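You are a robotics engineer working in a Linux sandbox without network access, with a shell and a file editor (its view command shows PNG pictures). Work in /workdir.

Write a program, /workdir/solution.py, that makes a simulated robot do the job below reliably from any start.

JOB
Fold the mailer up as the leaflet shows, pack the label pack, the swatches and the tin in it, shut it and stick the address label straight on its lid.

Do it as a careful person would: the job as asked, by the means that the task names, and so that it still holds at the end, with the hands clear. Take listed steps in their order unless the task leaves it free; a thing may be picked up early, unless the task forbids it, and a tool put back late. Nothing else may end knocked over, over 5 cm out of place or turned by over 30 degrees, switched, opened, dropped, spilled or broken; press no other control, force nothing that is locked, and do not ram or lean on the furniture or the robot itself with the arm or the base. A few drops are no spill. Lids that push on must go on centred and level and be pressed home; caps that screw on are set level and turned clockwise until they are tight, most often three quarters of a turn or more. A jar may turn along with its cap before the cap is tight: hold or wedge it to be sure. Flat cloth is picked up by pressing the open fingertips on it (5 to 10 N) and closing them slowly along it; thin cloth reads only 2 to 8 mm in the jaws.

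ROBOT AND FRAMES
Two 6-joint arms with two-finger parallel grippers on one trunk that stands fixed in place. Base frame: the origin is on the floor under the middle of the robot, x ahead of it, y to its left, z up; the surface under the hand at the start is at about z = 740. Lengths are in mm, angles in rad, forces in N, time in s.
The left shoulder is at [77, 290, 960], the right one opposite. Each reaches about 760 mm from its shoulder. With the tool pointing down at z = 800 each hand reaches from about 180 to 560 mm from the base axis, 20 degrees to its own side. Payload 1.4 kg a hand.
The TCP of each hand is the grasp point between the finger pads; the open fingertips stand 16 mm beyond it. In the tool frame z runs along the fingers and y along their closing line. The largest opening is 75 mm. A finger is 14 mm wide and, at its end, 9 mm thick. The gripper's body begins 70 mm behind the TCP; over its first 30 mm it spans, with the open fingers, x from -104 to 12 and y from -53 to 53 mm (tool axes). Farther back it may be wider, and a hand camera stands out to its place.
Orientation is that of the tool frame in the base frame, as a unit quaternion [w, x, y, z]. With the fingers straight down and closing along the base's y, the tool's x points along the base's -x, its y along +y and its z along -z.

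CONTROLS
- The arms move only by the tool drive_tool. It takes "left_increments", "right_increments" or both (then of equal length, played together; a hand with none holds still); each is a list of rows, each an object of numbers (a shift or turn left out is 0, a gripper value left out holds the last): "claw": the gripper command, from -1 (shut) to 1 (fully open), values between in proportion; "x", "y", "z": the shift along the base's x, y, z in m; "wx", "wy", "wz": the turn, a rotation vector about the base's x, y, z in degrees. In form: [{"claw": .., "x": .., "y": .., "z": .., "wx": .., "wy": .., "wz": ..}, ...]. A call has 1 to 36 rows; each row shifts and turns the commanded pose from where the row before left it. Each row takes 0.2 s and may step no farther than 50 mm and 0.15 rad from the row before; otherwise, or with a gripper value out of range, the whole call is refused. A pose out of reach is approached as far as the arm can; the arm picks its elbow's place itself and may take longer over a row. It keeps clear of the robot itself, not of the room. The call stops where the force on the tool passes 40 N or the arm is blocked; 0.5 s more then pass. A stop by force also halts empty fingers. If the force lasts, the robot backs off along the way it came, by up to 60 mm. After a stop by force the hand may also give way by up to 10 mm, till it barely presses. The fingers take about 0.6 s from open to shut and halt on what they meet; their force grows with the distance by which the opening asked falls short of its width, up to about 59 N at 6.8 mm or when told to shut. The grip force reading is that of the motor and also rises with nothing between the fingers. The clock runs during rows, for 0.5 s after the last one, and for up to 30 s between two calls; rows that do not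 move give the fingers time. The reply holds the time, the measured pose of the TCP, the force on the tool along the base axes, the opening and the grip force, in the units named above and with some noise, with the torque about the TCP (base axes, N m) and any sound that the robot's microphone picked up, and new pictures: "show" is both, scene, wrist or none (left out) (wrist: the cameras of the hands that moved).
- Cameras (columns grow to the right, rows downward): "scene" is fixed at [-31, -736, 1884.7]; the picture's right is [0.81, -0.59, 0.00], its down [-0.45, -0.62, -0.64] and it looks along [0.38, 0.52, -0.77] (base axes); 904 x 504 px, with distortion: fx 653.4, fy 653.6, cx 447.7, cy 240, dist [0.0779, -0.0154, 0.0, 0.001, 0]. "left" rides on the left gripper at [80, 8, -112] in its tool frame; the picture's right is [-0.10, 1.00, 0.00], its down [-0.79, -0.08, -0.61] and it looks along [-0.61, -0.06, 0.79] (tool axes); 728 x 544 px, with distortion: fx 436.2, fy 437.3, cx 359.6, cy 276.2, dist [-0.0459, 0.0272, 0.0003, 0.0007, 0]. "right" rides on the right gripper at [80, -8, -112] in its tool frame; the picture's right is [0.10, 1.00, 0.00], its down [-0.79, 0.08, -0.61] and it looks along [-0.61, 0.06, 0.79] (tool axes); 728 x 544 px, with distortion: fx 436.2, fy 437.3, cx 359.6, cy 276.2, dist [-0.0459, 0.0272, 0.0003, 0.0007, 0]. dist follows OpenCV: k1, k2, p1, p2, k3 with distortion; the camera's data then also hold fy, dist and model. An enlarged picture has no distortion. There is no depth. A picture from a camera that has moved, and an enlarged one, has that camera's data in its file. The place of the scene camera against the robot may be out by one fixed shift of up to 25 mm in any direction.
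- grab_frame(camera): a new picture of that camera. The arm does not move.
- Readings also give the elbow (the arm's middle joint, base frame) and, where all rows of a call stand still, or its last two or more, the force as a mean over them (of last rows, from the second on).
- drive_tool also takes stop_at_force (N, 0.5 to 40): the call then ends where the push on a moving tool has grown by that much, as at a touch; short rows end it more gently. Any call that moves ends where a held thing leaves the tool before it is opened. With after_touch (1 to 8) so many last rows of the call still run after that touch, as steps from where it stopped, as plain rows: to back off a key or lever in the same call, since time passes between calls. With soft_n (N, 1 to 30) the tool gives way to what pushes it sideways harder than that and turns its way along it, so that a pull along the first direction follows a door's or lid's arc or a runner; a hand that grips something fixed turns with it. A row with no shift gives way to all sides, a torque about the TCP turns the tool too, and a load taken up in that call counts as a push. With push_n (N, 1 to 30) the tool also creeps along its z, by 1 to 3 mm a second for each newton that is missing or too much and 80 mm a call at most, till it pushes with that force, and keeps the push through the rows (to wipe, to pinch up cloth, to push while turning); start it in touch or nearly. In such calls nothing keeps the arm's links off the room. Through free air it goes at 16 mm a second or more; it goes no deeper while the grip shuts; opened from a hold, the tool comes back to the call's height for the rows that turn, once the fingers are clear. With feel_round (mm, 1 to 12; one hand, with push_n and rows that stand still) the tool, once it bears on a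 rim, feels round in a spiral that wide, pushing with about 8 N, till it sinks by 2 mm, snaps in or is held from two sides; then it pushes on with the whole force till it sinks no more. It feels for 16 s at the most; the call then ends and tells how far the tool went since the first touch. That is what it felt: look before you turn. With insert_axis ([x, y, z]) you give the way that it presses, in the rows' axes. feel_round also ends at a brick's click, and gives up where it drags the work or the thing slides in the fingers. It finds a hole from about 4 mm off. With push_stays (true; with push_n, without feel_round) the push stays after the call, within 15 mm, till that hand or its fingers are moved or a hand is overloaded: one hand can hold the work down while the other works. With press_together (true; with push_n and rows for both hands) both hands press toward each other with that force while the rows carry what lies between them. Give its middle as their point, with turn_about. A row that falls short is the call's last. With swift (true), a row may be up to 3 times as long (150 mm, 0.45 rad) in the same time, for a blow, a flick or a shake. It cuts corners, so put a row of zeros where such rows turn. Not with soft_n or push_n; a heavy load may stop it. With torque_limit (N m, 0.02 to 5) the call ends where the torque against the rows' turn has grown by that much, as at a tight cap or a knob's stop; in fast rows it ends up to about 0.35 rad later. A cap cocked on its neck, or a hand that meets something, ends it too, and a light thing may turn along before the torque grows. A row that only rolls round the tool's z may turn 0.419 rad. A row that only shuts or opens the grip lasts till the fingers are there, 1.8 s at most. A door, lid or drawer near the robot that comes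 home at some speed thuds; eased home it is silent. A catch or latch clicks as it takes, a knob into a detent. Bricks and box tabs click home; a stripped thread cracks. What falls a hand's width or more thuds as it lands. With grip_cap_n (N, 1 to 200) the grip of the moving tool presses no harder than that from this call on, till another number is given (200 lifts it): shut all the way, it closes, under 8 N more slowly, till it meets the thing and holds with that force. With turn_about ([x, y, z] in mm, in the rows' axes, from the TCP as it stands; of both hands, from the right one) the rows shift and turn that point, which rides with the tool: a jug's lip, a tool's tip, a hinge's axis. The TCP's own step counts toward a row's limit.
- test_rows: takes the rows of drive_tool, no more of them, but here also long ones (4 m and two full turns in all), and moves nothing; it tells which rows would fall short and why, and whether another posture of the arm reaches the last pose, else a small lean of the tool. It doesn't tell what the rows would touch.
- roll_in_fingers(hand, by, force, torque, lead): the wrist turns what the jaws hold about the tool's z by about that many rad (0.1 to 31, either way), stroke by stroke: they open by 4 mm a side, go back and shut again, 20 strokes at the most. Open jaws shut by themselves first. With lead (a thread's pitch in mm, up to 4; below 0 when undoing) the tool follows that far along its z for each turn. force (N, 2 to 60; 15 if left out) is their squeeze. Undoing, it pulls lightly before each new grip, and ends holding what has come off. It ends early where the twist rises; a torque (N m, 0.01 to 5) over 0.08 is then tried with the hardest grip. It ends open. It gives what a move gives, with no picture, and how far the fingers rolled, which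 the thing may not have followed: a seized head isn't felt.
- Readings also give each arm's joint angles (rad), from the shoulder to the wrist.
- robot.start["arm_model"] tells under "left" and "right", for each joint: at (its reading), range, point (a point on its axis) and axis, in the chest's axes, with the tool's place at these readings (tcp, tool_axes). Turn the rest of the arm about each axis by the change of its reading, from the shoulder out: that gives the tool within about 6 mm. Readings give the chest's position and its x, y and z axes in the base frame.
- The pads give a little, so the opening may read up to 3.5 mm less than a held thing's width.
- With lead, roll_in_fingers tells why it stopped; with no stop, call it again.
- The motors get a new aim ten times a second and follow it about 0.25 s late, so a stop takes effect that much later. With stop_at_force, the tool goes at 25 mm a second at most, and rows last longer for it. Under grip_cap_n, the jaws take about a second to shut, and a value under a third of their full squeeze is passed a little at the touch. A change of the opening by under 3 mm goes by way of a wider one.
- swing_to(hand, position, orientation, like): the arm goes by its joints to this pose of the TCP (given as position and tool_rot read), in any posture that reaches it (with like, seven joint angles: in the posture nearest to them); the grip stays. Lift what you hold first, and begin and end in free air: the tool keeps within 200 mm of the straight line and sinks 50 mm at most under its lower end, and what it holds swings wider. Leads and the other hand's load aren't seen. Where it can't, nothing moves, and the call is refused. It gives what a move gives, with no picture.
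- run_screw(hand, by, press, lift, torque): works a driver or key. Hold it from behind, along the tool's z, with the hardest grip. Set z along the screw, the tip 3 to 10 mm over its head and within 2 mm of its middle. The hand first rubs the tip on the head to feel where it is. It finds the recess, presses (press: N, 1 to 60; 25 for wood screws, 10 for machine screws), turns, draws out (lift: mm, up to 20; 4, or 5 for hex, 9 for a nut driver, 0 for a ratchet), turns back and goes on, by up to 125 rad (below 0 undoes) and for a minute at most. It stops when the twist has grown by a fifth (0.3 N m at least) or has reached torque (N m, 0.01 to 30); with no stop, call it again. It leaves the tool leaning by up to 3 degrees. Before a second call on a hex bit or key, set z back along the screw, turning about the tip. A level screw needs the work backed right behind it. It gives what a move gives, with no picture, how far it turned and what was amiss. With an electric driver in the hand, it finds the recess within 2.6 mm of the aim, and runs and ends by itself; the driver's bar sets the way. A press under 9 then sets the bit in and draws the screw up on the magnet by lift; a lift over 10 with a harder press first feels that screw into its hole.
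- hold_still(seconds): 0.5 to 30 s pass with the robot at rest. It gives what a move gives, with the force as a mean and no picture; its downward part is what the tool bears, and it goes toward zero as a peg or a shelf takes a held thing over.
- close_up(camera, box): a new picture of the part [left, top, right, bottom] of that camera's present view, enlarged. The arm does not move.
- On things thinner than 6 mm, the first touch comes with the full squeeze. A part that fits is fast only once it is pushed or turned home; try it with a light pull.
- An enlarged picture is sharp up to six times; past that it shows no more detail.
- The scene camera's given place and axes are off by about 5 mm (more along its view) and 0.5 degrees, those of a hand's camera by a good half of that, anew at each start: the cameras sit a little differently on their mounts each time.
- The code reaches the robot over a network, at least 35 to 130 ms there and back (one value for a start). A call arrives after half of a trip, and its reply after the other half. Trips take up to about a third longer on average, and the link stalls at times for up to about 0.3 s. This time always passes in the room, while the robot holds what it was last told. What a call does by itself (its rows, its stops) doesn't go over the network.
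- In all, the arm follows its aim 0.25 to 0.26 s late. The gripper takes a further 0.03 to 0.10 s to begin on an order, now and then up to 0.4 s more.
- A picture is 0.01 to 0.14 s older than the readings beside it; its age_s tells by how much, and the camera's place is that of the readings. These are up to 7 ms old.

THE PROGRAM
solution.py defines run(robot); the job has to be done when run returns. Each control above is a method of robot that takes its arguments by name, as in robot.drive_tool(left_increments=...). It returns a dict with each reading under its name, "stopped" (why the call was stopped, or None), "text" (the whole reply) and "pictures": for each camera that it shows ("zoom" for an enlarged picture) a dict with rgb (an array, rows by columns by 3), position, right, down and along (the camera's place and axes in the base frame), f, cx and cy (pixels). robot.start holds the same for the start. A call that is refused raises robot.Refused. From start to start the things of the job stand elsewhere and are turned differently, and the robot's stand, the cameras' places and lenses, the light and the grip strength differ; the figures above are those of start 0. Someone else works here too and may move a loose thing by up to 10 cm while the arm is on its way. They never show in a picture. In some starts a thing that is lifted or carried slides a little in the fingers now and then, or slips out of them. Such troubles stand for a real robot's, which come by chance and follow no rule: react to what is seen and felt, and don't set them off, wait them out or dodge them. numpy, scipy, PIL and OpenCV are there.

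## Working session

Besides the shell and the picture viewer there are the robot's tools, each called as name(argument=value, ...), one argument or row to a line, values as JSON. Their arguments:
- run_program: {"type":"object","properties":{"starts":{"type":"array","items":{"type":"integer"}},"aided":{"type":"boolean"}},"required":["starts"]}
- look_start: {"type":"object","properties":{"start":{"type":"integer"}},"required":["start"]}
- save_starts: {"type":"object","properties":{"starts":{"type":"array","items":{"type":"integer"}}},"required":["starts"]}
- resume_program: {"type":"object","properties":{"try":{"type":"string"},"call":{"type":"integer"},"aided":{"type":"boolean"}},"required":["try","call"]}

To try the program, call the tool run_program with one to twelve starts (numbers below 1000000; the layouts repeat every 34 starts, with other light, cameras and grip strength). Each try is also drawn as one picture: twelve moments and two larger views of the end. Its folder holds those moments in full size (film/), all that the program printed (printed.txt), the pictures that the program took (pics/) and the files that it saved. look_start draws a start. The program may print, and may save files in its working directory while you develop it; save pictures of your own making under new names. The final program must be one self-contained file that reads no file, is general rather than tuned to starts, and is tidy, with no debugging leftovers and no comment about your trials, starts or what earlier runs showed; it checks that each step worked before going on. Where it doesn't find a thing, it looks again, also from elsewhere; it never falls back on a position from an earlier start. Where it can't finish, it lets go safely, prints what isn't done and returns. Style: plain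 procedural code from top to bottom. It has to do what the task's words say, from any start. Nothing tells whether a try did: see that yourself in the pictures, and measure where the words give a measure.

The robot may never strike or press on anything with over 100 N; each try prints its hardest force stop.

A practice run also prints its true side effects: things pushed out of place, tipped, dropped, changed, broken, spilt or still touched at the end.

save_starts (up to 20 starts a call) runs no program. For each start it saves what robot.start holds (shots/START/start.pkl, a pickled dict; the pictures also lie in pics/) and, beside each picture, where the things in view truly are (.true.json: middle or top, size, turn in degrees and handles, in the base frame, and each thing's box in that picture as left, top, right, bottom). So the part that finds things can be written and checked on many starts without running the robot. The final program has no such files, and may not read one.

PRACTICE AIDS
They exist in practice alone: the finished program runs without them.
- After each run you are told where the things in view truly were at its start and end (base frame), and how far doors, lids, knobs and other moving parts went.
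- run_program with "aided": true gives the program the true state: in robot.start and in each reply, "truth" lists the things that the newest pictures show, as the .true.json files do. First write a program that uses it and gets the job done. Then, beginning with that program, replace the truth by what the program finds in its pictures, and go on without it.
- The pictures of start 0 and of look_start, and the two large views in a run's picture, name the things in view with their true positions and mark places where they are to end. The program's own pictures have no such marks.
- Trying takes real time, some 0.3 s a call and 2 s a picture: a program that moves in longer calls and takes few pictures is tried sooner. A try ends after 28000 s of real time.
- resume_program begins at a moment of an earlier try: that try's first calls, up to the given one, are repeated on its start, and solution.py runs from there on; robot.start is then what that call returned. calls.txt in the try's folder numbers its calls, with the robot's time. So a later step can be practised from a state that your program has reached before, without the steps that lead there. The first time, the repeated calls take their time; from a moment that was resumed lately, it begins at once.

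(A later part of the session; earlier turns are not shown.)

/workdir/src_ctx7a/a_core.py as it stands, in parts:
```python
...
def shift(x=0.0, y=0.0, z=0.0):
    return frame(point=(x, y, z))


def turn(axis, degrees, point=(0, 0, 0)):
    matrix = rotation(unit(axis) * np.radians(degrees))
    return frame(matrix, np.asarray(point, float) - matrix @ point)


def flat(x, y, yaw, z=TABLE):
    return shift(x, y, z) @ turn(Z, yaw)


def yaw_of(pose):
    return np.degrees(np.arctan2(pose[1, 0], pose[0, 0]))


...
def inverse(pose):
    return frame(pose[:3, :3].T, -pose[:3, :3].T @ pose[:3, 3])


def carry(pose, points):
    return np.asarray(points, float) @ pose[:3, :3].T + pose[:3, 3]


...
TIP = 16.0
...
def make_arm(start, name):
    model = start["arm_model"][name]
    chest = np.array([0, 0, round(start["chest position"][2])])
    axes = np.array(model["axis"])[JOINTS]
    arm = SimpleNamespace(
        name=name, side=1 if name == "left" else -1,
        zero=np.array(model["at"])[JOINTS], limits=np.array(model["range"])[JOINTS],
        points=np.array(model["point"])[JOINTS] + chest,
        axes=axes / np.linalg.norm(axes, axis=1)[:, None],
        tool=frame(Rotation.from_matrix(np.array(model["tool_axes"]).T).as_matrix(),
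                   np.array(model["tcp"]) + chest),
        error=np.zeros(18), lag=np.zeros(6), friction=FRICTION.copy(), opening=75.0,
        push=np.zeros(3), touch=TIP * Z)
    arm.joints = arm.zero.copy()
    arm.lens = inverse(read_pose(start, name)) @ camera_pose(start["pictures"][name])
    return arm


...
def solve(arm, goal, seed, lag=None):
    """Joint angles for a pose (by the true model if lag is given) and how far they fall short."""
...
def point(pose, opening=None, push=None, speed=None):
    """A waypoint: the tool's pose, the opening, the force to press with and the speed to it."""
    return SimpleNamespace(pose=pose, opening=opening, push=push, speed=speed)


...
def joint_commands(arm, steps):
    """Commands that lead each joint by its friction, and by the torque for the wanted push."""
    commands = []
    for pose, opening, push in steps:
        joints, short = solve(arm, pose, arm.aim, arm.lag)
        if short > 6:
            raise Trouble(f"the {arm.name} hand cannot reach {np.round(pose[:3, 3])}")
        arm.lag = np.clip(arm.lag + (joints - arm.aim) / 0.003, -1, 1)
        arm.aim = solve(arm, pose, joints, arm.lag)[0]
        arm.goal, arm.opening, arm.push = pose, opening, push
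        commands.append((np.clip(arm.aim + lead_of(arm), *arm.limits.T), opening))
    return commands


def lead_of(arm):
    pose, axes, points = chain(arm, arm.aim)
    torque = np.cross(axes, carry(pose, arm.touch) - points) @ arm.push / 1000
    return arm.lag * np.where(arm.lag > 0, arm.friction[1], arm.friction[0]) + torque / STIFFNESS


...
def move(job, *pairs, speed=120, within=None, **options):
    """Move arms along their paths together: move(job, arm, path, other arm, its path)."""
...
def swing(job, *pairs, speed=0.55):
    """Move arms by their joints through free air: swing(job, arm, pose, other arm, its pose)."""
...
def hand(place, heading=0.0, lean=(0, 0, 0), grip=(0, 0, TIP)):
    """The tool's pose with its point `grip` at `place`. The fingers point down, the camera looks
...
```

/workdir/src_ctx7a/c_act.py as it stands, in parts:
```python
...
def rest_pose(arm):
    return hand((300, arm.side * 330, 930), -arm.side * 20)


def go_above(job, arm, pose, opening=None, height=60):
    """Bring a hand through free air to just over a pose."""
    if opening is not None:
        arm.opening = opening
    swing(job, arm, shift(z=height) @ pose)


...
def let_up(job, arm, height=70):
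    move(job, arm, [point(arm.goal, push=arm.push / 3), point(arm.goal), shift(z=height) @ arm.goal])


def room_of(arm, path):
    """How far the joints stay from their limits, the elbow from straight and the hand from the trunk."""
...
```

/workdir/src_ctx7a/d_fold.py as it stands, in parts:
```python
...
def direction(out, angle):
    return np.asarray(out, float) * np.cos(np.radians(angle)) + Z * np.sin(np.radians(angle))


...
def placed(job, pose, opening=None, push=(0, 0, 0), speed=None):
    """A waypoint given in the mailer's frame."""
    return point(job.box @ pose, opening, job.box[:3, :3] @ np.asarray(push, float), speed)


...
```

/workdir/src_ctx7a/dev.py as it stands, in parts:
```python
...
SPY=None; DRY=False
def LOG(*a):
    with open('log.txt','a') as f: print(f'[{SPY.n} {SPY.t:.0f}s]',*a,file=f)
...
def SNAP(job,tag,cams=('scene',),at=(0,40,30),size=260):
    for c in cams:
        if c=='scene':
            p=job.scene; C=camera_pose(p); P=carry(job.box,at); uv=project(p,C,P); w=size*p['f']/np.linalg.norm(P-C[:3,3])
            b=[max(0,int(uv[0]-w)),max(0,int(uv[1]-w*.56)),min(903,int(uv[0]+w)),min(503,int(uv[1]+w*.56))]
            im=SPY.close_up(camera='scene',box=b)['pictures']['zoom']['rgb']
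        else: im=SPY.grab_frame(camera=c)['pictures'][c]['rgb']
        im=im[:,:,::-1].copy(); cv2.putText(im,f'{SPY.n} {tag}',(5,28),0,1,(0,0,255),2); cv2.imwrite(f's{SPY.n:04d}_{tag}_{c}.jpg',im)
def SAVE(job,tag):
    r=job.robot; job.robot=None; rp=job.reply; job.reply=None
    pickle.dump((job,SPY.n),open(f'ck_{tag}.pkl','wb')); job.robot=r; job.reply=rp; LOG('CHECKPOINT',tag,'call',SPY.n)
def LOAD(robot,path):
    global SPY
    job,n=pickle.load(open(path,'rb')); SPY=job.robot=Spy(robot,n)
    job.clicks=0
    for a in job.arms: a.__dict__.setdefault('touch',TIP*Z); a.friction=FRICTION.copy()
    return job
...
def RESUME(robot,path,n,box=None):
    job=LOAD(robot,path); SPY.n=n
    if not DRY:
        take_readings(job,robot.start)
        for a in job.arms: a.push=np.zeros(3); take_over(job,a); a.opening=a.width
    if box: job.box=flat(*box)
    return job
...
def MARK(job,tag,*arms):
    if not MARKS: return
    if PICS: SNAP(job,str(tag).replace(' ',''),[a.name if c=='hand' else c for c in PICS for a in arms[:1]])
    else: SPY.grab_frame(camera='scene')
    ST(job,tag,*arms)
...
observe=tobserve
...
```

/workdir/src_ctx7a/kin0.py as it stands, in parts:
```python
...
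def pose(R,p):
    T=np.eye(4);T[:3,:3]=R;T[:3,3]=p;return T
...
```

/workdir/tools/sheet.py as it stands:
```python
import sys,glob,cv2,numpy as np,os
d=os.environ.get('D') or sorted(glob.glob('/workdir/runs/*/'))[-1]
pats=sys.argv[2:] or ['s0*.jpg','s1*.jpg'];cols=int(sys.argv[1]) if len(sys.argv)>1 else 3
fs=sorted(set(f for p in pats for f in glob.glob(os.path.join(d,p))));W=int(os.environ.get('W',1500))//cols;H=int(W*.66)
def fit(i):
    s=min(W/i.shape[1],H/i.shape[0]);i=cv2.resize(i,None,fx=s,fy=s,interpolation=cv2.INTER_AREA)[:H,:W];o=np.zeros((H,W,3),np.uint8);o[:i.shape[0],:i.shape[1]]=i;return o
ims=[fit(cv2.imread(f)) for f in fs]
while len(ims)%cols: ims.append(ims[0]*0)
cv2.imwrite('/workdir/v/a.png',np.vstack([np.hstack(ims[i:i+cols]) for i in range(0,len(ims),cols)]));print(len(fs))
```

View /workdir/v/a.png

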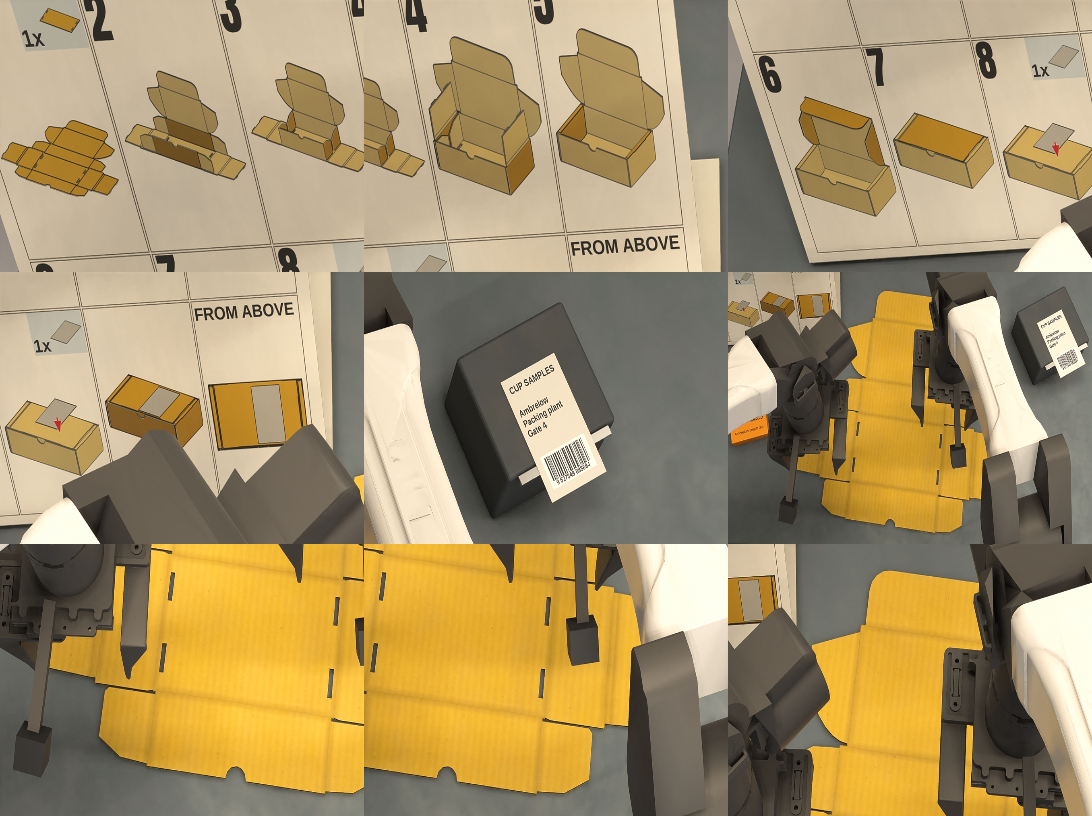

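```bash
cd /workdir; python3 - <<'E'
import cv2,numpy as np
im=cv2.imread('runs/004_start7/pics/004_zoom.png')
for y in(225,250,275): print(np.flatnonzero(np.diff((im[y,500:800,0]>90).astype(int)))+500)
E
cat > src/x14.py <<'E'
def lg(F,az,el,s):
    # hand pointing along the label (+y of F) turned by az, pitched down by el; closing axis in the vertical plane
    return F@shift(0,-45,0)@turn(Z,az)@hand((0,0,0),90+s*90,(0,-(90-el),0))
def run(robot):
    job=LOAD(robot,'/workdir/runs/074_start7/ck_h.pkl'); L,R=job.arms
    import json
    for s in (9,19,16,4,13,2,7,0,11,25):
        t=[t for t in json.load(open(f'/workdir/shots/{s}/pics/000_scene.true.json'))['things'] if t['name']=='address label'][0]
        F=flat(*t['centre'][:2],t['yaw'],815)
        print(s,[[round(float(max(room_of(R,[lg(F,az,el,k)]) for k in(-1,1))),1) for el in(0,10,20,30,40)] for az in(0,-45,45,-90,90)])
    for cx in(390,430,470,510,550):
        F=flat(cx,-40,-90,805)
        print(cx,[[round(float(max(room_of(R,[lg(F,az,el,k)]) for k in(-1,1))),1) for el in(0,10,20,30,40)] for az in(0,-45,45,-90,90)])
E
./mk x14.py; python3 tools/dry.py 7 2>&1 | tail -16 | sed 's/-[0-9]\.[0-9]/x/g; s/, / /g'
```

```text
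[503 504 507 509 518 625 694 753 764 765]
[508 509 513 514 523 629 698 757 768 769]
[503 513 515 518 519 528 634 702 761 772 773]
9 [[x x x 0.0 0.1] [x x 0.3 0.3 0.4] [x 0.1 0.2 0.3 0.3] [x 0.1 0.3 0.5 0.7] [x x x 0.0 0.2]]
19 [[x x x 0.1 0.2] [x 0.3 0.4 0.6 0.6] [x 0.2 0.3 0.4 0.5] [x x x 0.2 0.4] [x x x 0.1 0.3]]
16 [[x 0.2 0.5 0.6 0.7] [x x x 0.2 0.3] [x x 0.1 0.3 0.5] [x 0.2 0.3 0.5 0.7] [x x x x x]]
4 [[x x 0.4 0.5 0.6] [x x 0.1 0.4 0.5] [x 0.1 0.3 0.5 0.7] [x 0.1 0.3 0.5 0.7] [x x x x x]]
13 [[x x 0.3 0.5 0.6] [x 0.2 0.3 0.5 0.7] [x x 0.3 0.5 0.6] [x x x x x] [x 0.1 0.3 0.5 0.7]]
2 [[x 0.3 0.4 0.6 0.7] [x x 0.0 0.4 0.5] [x x x x 0.0] [x 0.3 0.5 0.6 0.8] [x x x x x]]
7 [[0.0 0.4 0.5 0.6 0.8] [x x 0.2 0.6 0.6] [x x x x x] [x 0.4 0.5 0.7 0.8] [x x x x x]]
0 [[0.1 0.5 0.6 0.7 0.9] [x 0.1 0.4 0.6 0.7] [x x x x x] [0.3 0.3 0.4 0.6 0.7] [x x x x x]]
11 [[0.1 0.4 0.7 0.7 0.8] [0.2 0.6 0.8 0.9 0.8] [0.2 0.2 x x x] [x x x x x] [x x x x x]]
25 [[0.4 0.5 0.4 0.2 x] [0.2 0.4 0.5 0.6 0.6] [x x x x x] [0.3 0.2 0.1 x x] [x x x x x]]
390 [[x x 0.1 0.1 0.3] [x x x 0.2 0.3] [x x x 0.3 0.3] [x x x x x] [x 0.3 0.4 0.6 0.7]]
430 [[x 0.3 0.3 0.4 0.5] [x x x 0.2 0.4] [x x 0.0 0.4 0.5] [x x x x x] [x 0.2 0.4 0.5 0.7]]
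470 [[x 0.2 0.6 0.7 0.8] [x x x 0.2 0.3] [x x 0.2 0.6 0.7] [x x x x x] [0.0 0.2 0.4 0.5 0.7]]
510 [[x 0.3 0.7 0.8 0.9] [x x x x 0.1] [x x 0.3 0.7 0.8] [x x x x x] [0.1 0.2 0.4 0.5 0.7]]
550 [[x 0.3 0.7 0.9 1.0] [x x x x x] [x 0.1 0.5 0.7 0.8] [x x x x x] [0.1 0.2 0.4 0.5 0.5]]
time 0
```

```bash
cd /workdir
cat > src/f_label.py <<'E'
# ---------------------------------------------------------------- the address label

LABEL = (60.0, 105.0)
LABEL_HEIGHT = 815.0


def label_grip(label, pitch, roll, depth=11.0):
    """The hand at the label's near end, one finger over it and one under it."""
    return label @ hand((0, depth - LABEL[1] / 2, 0), 90 + roll * 90, (pitch - 90) * Y)


def peel_label(job, label):
    right = job.arms[1]
    grips = [label_grip(label, pitch, roll) for pitch in (28, 34) for roll in (1, -1)]
    grip = max(grips, key=lambda grip: min(0.2, room_of(right, [grip, shift(z=70) @ grip])))
    back = shift(*label[:3, :3] @ (0, -45, 0))
    right.opening = 26
    swing(job, right, shift(z=70) @ back @ grip)
    move(job, right, back @ grip, within=2)
    move(job, right, point(grip, speed=50), within=1.5, grip_cap_n=200)
    MARK(job,'at',right)
    move(job, right, [point(grip, 0), point(grip), point(grip)])
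    MARK(job,'gripped',right)
    for length in (45, 70, 100, 150):
        move(job, right, point(shift(*label[:3, :3] @ (0, 0.15 * length, 0.52 * length)) @ grip, speed=30))
        MARK(job,length,right)
        LOG(SPY.truth.get('address label'))
E
cat > src/x12.py <<'E'
def run(robot):
    global PICS
    job=RESUME(robot,'/workdir/runs/074_start7/ck_h.pkl',495); L,R=job.arms
    PICS=('scene',)
    F=flat(540,-434,-62.5,815); B=job.box; job.box=F@shift(0,-60,-20)
    peel_label(job,F)
    SNAP(job,'r',['right'])
    job.box=B; SAVE(job,'i')
E
./mk x12.py; python3 tools/dry.py 7 2>&1 | grep -E '!!|EXC|time|rror'
```

```text
time 14
```

resume_program(
  try="runs/074_start7",
  call=495,
  aided=true,
)

```text
start 7: the program ran to its end; ended at 830 s after 24 calls; force stops 0; side effects: sample label is still touched; picture: runs/076_start7/film.png
truly, at the start (base frame, mm): mailer middle [362.0, -96.0, 741.0], turned -94.0 degrees; label pack middle [389.0, 230.0, 748.0], turned -74.0 degrees; mailer inside top [366.0, -96.0, 743.0], turned -94.0 degrees; address label middle [540.0, -438.0, 815.0], turned -63.0 degrees; mailer left front ear middle [282.0, 31.0, 741.0], turned to -0.0 degrees (shut 90.0, open 0.0); mailer right outer wall middle [353.0, -226.0, 741.0], turned to -0.0 degrees (shut 90.0, open 0.0); mailer right wall top middle [351.0, -260.0, 741.0], turned to 0.0 degrees (shut 90.0, open 0.0); mailer right front ear middle [265.0, -210.0, 741.0], turned to -0.0 degrees (shut 90.0, open 0.0); mailer left outer wall middle [372.0, 34.0, 741.0], turned to -0.0 degrees (shut 90.0, open 0.0); mailer right back ear middle [443.0, -223.0, 741.0], turned to 0.0 degrees (shut 90.0, open 0.0); mailer left wall top middle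 [374.0, 69.0, 741.0], turned to 0.0 degrees (shut 90.0, open 0.0); mailer right inner wall middle [348.0, -295.0, 741.0], turned to 0.0 degrees (shut 90.0, open 0.0); mailer left inner wall middle [377.0, 103.0, 741.0], turned to 0.0 degrees (shut 90.0, open 0.0); mailer front wall middle [272.0, -89.0, 741.0], turned to 0.0 degrees (shut 90.0, open 0.0); mailer back wall middle [453.0, -102.0, 741.0], turned to -0.0 degrees (shut 90.0, open 0.0); mailer left back ear middle [460.0, 19.0, 741.0], turned to 0.0 degrees (shut 90.0, open 0.0)
truly, at the end (base frame, mm): mailer middle [393.0, -19.0, 741.0], turned -92.0 degrees; address label middle [551.0, -434.0, 859.0], turned -64.0 degrees; label feeder middle [567.0, -424.0, 777.0], turned -63.0 degrees; mailer left wall top middle [397.0, 77.0, 805.0], turned to 83.8 degrees (shut 90.0, open 0.0); mailer left outer wall middle [397.0, 80.0, 773.0], turned to 89.6 degrees (shut 90.0, open 0.0); mailer left inner wall middle [396.0, 73.0, 774.0], turned to 96.0 degrees (shut 90.0, open 0.0); mailer left lid wing middle [399.0, 69.0, 780.0], turned to 88.5 degrees (shut 90.0, open 0.0); mailer right wall top middle [390.0, -114.0, 805.0], turned to 85.9 degrees (shut 90.0, open 0.0); mailer right outer wall middle [389.0, -117.0, 773.0], turned to 89.6 degrees (shut 90.0, open 0.0); leaflet middle [662.0, 410.0, 873.0], turned -90.0 degrees; mailer right inner wall middle [390.0, -110.0, 774.0], turned to 94.5 degrees (shut 90.0, open 0.0); mailer right lid wing middle [393.0, -106.0, 780.0], turned to 87.9 degrees (shut 90.0, open 0.0); mailer lid middle [396.0, -19.0, 803.0], turned to 92.7 degrees (shut 90.0, open 0.0); mailer front wall middle [334.0, -16.0, 773.0], turned to 89.1 degrees (shut 90.0, open 0.0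); mailer tuck flap middle [344.0, -17.0, 774.0], turned to 98.9 degrees (shut 90.0, open 0.0); mailer back wall middle [453.0, -21.0, 773.0], turned to 88.6 degrees (shut 90.0, open 0.0)
truly, parts that move: mailer left front ear turns from 90 (shut) to 0 (open) degrees: -0 at the start, -0 to 89.5 on the way, 89.5 at the end; mailer right outer wall turns from 90 (shut) to 0 (open) degrees: -0 at the start, -0 to 89.6 on the way, 89.6 at the end; mailer right wall top turns from 90 (shut) to 0 (open) degrees: 0 at the start, 0 to 85.9 on the way, 85.9 at the end; mailer right front ear turns from 90 (shut) to 0 (open) degrees: -0 at the start, -0 to 89.5 on the way, 89.5 at the end; mailer left outer wall turns from 90 (shut) to 0 (open) degrees: -0 at the start, -0 to 89.6 on the way, 89.6 at the end; mailer right back ear turns from 90 (shut) to 0 (open) degrees: 0 at the start, 0 to 0 on the way, 0 at the end; mailer left wall top turns from 90 (shut) to 0 (open) degrees: 0 at the start, 0 to 83.8 on the way, 83.8 at the end; mailer right inner wall turns from 90 (shut) to 0 (open) degrees: 0 at the start, 0 to 94.5 on the way, 94.5 at the end
```

```bash
cd /workdir; ./l2 20 220; python3 tools/sheet.py 3
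```

```text
[508 822s] at  r:tip[-0.6 17.2 17.9] err[-0.6 -1.3 -2.1] F[-1.5 -1.2  1.2] w27 F=89 B=89 L=93 T=99 lI=96 lW=88 rW=88 box=[393, -19, 741],-92,t0
[510 824s] gripped  r:tip[ 0.4 21.2 34. ] err[ 0.4  2.7 14. ] F[-0.8 -3.7  3.2] w0 F=89 B=89 L=93 T=99 lI=96 lW=88 rW=88 box=[393, -19, 741],-92,t0
[512 826s] 45  r:tip[-0.8 23.  41.2] err[-0.8 -2.3 -2.2] F[-1.7 -0.6 -1.2] w0 F=89 B=89 L=93 T=99 lI=96 lW=88 rW=88 box=[393, -19, 741],-92,t0
[512 826s] {'name': 'address label', 'centre': [543.0, -438.0, 825.0], 'size': [60.0, 105.0, 0.0], 'yaw': -64.0, 'tilt': 5, 'foot_top_z': [815.0, 836.0]}
[514 827s] 70  r:tip[-0.7 26.5 54. ] err[-0.7 -2.5 -2.4] F[-0.4 -0.6 -1.4] w0 F=89 B=89 L=93 T=99 lI=96 lW=88 rW=88 box=[393, -19, 741],-92,t0
[514 827s] {'name': 'address label', 'centre': [545.0, -437.0, 832.0], 'size': [60.0, 105.0, 0.0], 'yaw': -64.0, 'tilt': 20, 'foot_top_z': [815.0, 849.0]}
[516 828s] 100  r:tip[-1.  32.7 68.9] err[-1.  -0.8 -3.1] F[-0.4 -1.  -1.3] w0 F=89 B=89 L=93 T=99 lI=96 lW=88 rW=88 box=[393, -19, 741],-92,t0
[516 828s] {'name': 'address label', 'centre': [549.0, -435.0, 839.0], 'size': [60.0, 105.0, 0.0], 'yaw': -64.0, 'tilt': 28, 'foot_top_z': [815.0, 864.0]}
[518 830s] 150  r:tip[-0.1 39.9 95.4] err[-0.1 -1.1 -2.6] F[ 0.8 -0.3 -2. ] w0 F=89 B=89 L=93 T=99 lI=96 lW=88 rW=88 box=[393, -19, 741],-92,t0
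[518 830s] {'name': 'address label', 'centre': [552.0, -434.0, 859.0], 'size': [60.0, 105.0, 0.0], 'yaw': -64.0, 'tilt': 39, 'foot_top_z': [828.0, 891.0]}
[519 830s] CHECKPOINT i call 519
7
```

View /workdir/v/a.png

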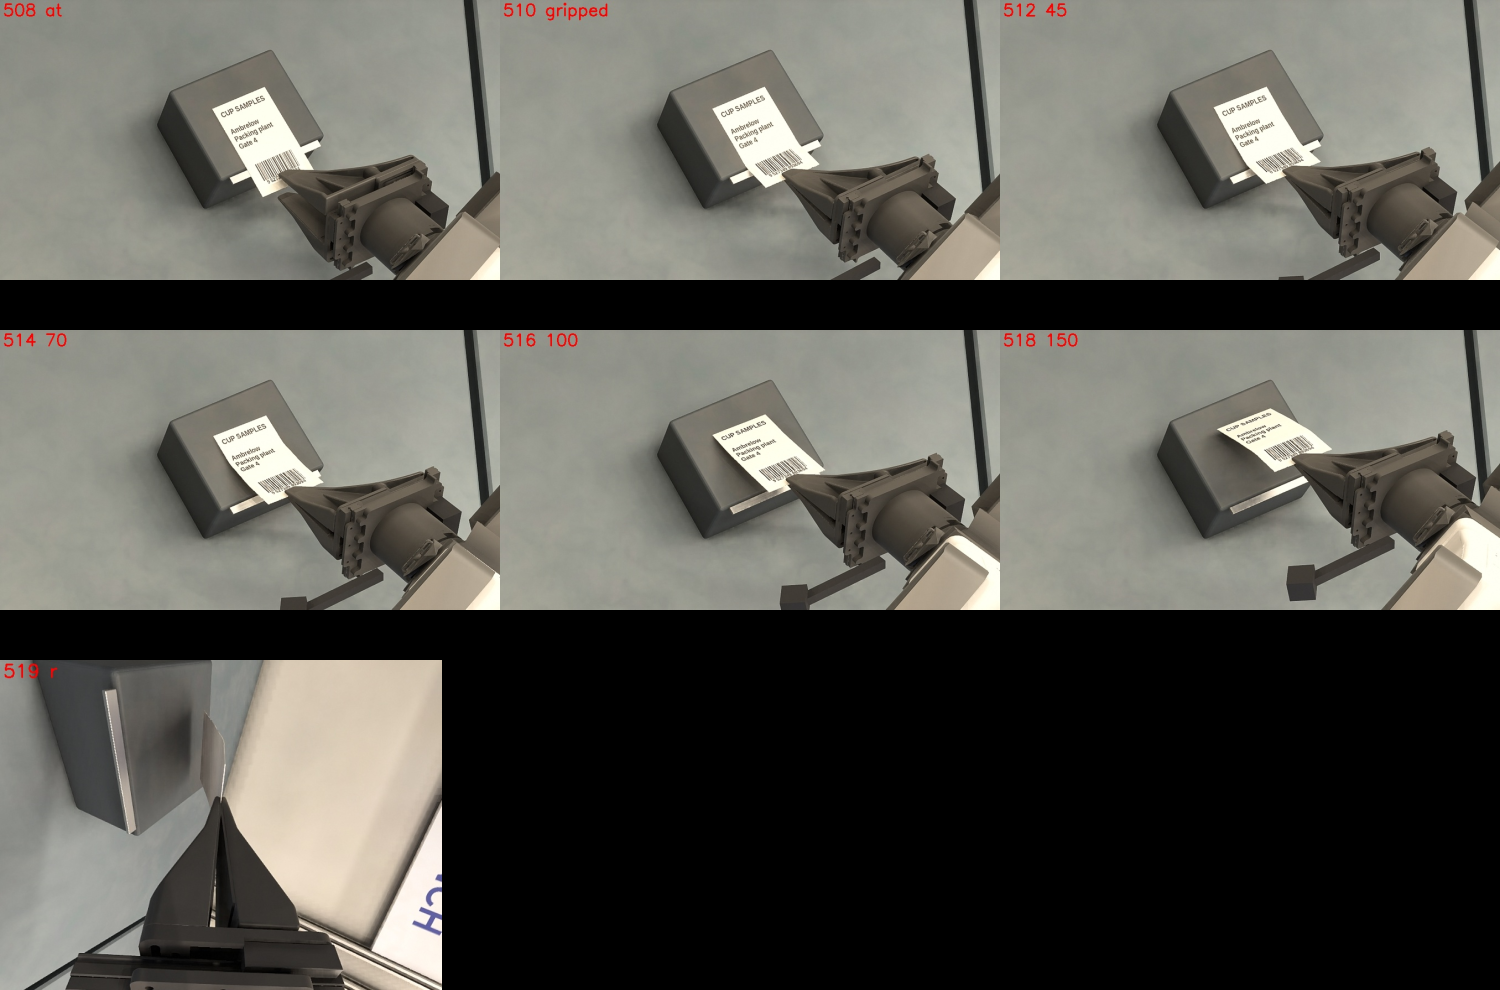

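```bash
cd /workdir
python3 - <<'E'
s=open('src/a_core.py').read()
s=s.replace("""        arm.aim = solve(arm, pose, joints, arm.lag)[0]
        arm.goal, arm.opening, arm.push = pose, opening, push
        commands.append((np.clip(arm.aim + lead_of(arm), *arm.limits.T), opening))
""","""        arm.aim = solve(arm, pose, joints, arm.lag)[0]
        arm.resting = arm.resting + 1 if np.allclose(pose, arm.goal) and not push.any() else 0
        arm.goal, arm.opening, arm.push = pose, opening, push
        commands.append((np.clip(arm.aim + lead_of(arm) * (0.3 if arm.resting else 1), *arm.limits.T), opening))
""").replace("push=np.zeros(3), touch=TIP * Z)","push=np.zeros(3), touch=TIP * Z, resting=0)")
open('src/a_core.py','w').write(s)
s=open('src/dev.py').read()
s=s.replace("a.__dict__.setdefault('touch',TIP*Z);","a.__dict__.setdefault('touch',TIP*Z); a.resting=0;")
open('src/dev.py','w').write(s)
E
cat >> src/f_label.py <<'E'


def stick_label(job, pitch, roll):
    left, right = job.arms
    far = np.array([20, 55.3, 66])

    def held(slope, lift=0.0, length=95.0, opening=None, back=0.0):
        tip = far + length * direction(-Y, slope) + Z * lift - Y * back
        return placed(job, hand(tip, 90 + roll * 90, (pitch - 90) * Y), opening)

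    def dab(along, height=0.0, force=0.0):
        return placed(job, hand((20, along, 64.5 + (along - 20) * 0.045 + height), 0, (-20, 4, 0)), 0, -force * Z)

    swing(job, right, held(39, 40).pose)
    move(job, right, held(39, 8), within=1.5)
    MARK(job,'hover',right); LAB(job)
    move(job, right, [held(39, 0), held(36, 0), held(28, 0, 94)], speed=25)
    MARK(job,'touch',right); LAB(job)
    move(job, right, [held(18, 0, 94), held(10, 0, 94.5), held(4, 0, 94.5)], speed=30)
    MARK(job,'down',right); LAB(job)
    go_above(job, left, dab(42).pose, 0, 30)
    for along in (42, 20, 0, -20):
        move(job, left, [dab(along, 8), point(dab(along, 1).pose, speed=25), dab(along, 0, 4), dab(along, 0, 8)])
        if along > -20:
            move(job, left, [dab(along, 0, 2), dab(along, 10)])
    MARK(job,'held',left,right); LAB(job)
    move(job, right, [held(4, 4, 94.5, 12), held(4, 4, 94.5, 12)])
    MARK(job,'open',left,right); LAB(job)
    move(job, right, [held(4, 4, 94.5, 12, 15), held(4, 4, 94.5, 12, 40)], speed=20)
    MARK(job,'away',left,right); LAB(job)
    let_up(job, left)
E
cat >> src/dev.py <<'E'
def LAB(job):
    t=SPY.truth.get('address label')
    if t and not DRY: LOG('   label',carry(inverse(job.box),np.array(t['centre'])+(0,4,0)),round(t['yaw']+.5-yaw_of(job.box),1),t['tilt'],t['foot_top_z'],{k:v for k,v in t.items() if k not in('name','centre','size','yaw','tilt','foot_top_z','box')})
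E
cat > src/x12.py <<'E'
def run(robot):
    global PICS
    job=RESUME(robot,'/workdir/runs/076_start7/ck_i.pkl',519); L,R=job.arms
    R.opening=0
    PICS=('scene',)
    if not DRY: observe(job)
    stick_label(job,28,-1 if (R.pose[:3,0]@Y)>0 else 1)
    swing(job,L,rest_pose(L),R,shift(z=80)@R.goal)
    MARK(job,'free',L); LAB(job)
    SAVE(job,'j')
E
./mk x12.py; python3 tools/dry.py 7 2>&1 | grep -E '!!|EXC|time|rror'
```

```text
[519 0s] EXC Trouble('the right hand cannot reach [362. -35.
time 0
```

```bash
cd /workdir && ls src tools && wc -l src/*.py
```

```text
src:
a_core.py
b_card.py
b_vis.py
c_act.py
d_fold.py
dev.py
e1.py
e2.py
e_lid.py
f_label.py
kin0.py
vis0.py
x1.py
x10.py
x11.py
x12.py
x13.py
x14.py
x2.py
x3.py
x4.py
x5.py
x6.py
x7.py
x8.py
x9.py
z_wrap.py

tools:
a1.py
a2.py
a3.py
a4.py
a5.py
a6.py
dry.py
geo.py
geo2.py
lay.py
opt.py
outline.py
overview.py
reach.py
rec.py
sheet.py
top.py
  338 src/a_core.py
   47 src/b_card.py
  179 src/b_vis.py
  121 src/c_act.py
  299 src/d_fold.py
  109 src/dev.py
   30 src/e1.py
   16 src/e2.py
  217 src/e_lid.py
   58 src/f_label.py
   41 src/kin0.py
   48 src/vis0.py
   22 src/x1.py
   33 src/x10.py
   42 src/x11.py
   10 src/x12.py
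    7 src/x13.py
   13 src/x14.py
   16 src/x2.py
   12 src/x3.py
   17 src/x4.py
   15 src/x5.py
   17 src/x6.py
   33 src/x7.py
    9 src/x8.py
   26 src/x9.py
    9 src/z_wrap.py
 1784 total
```

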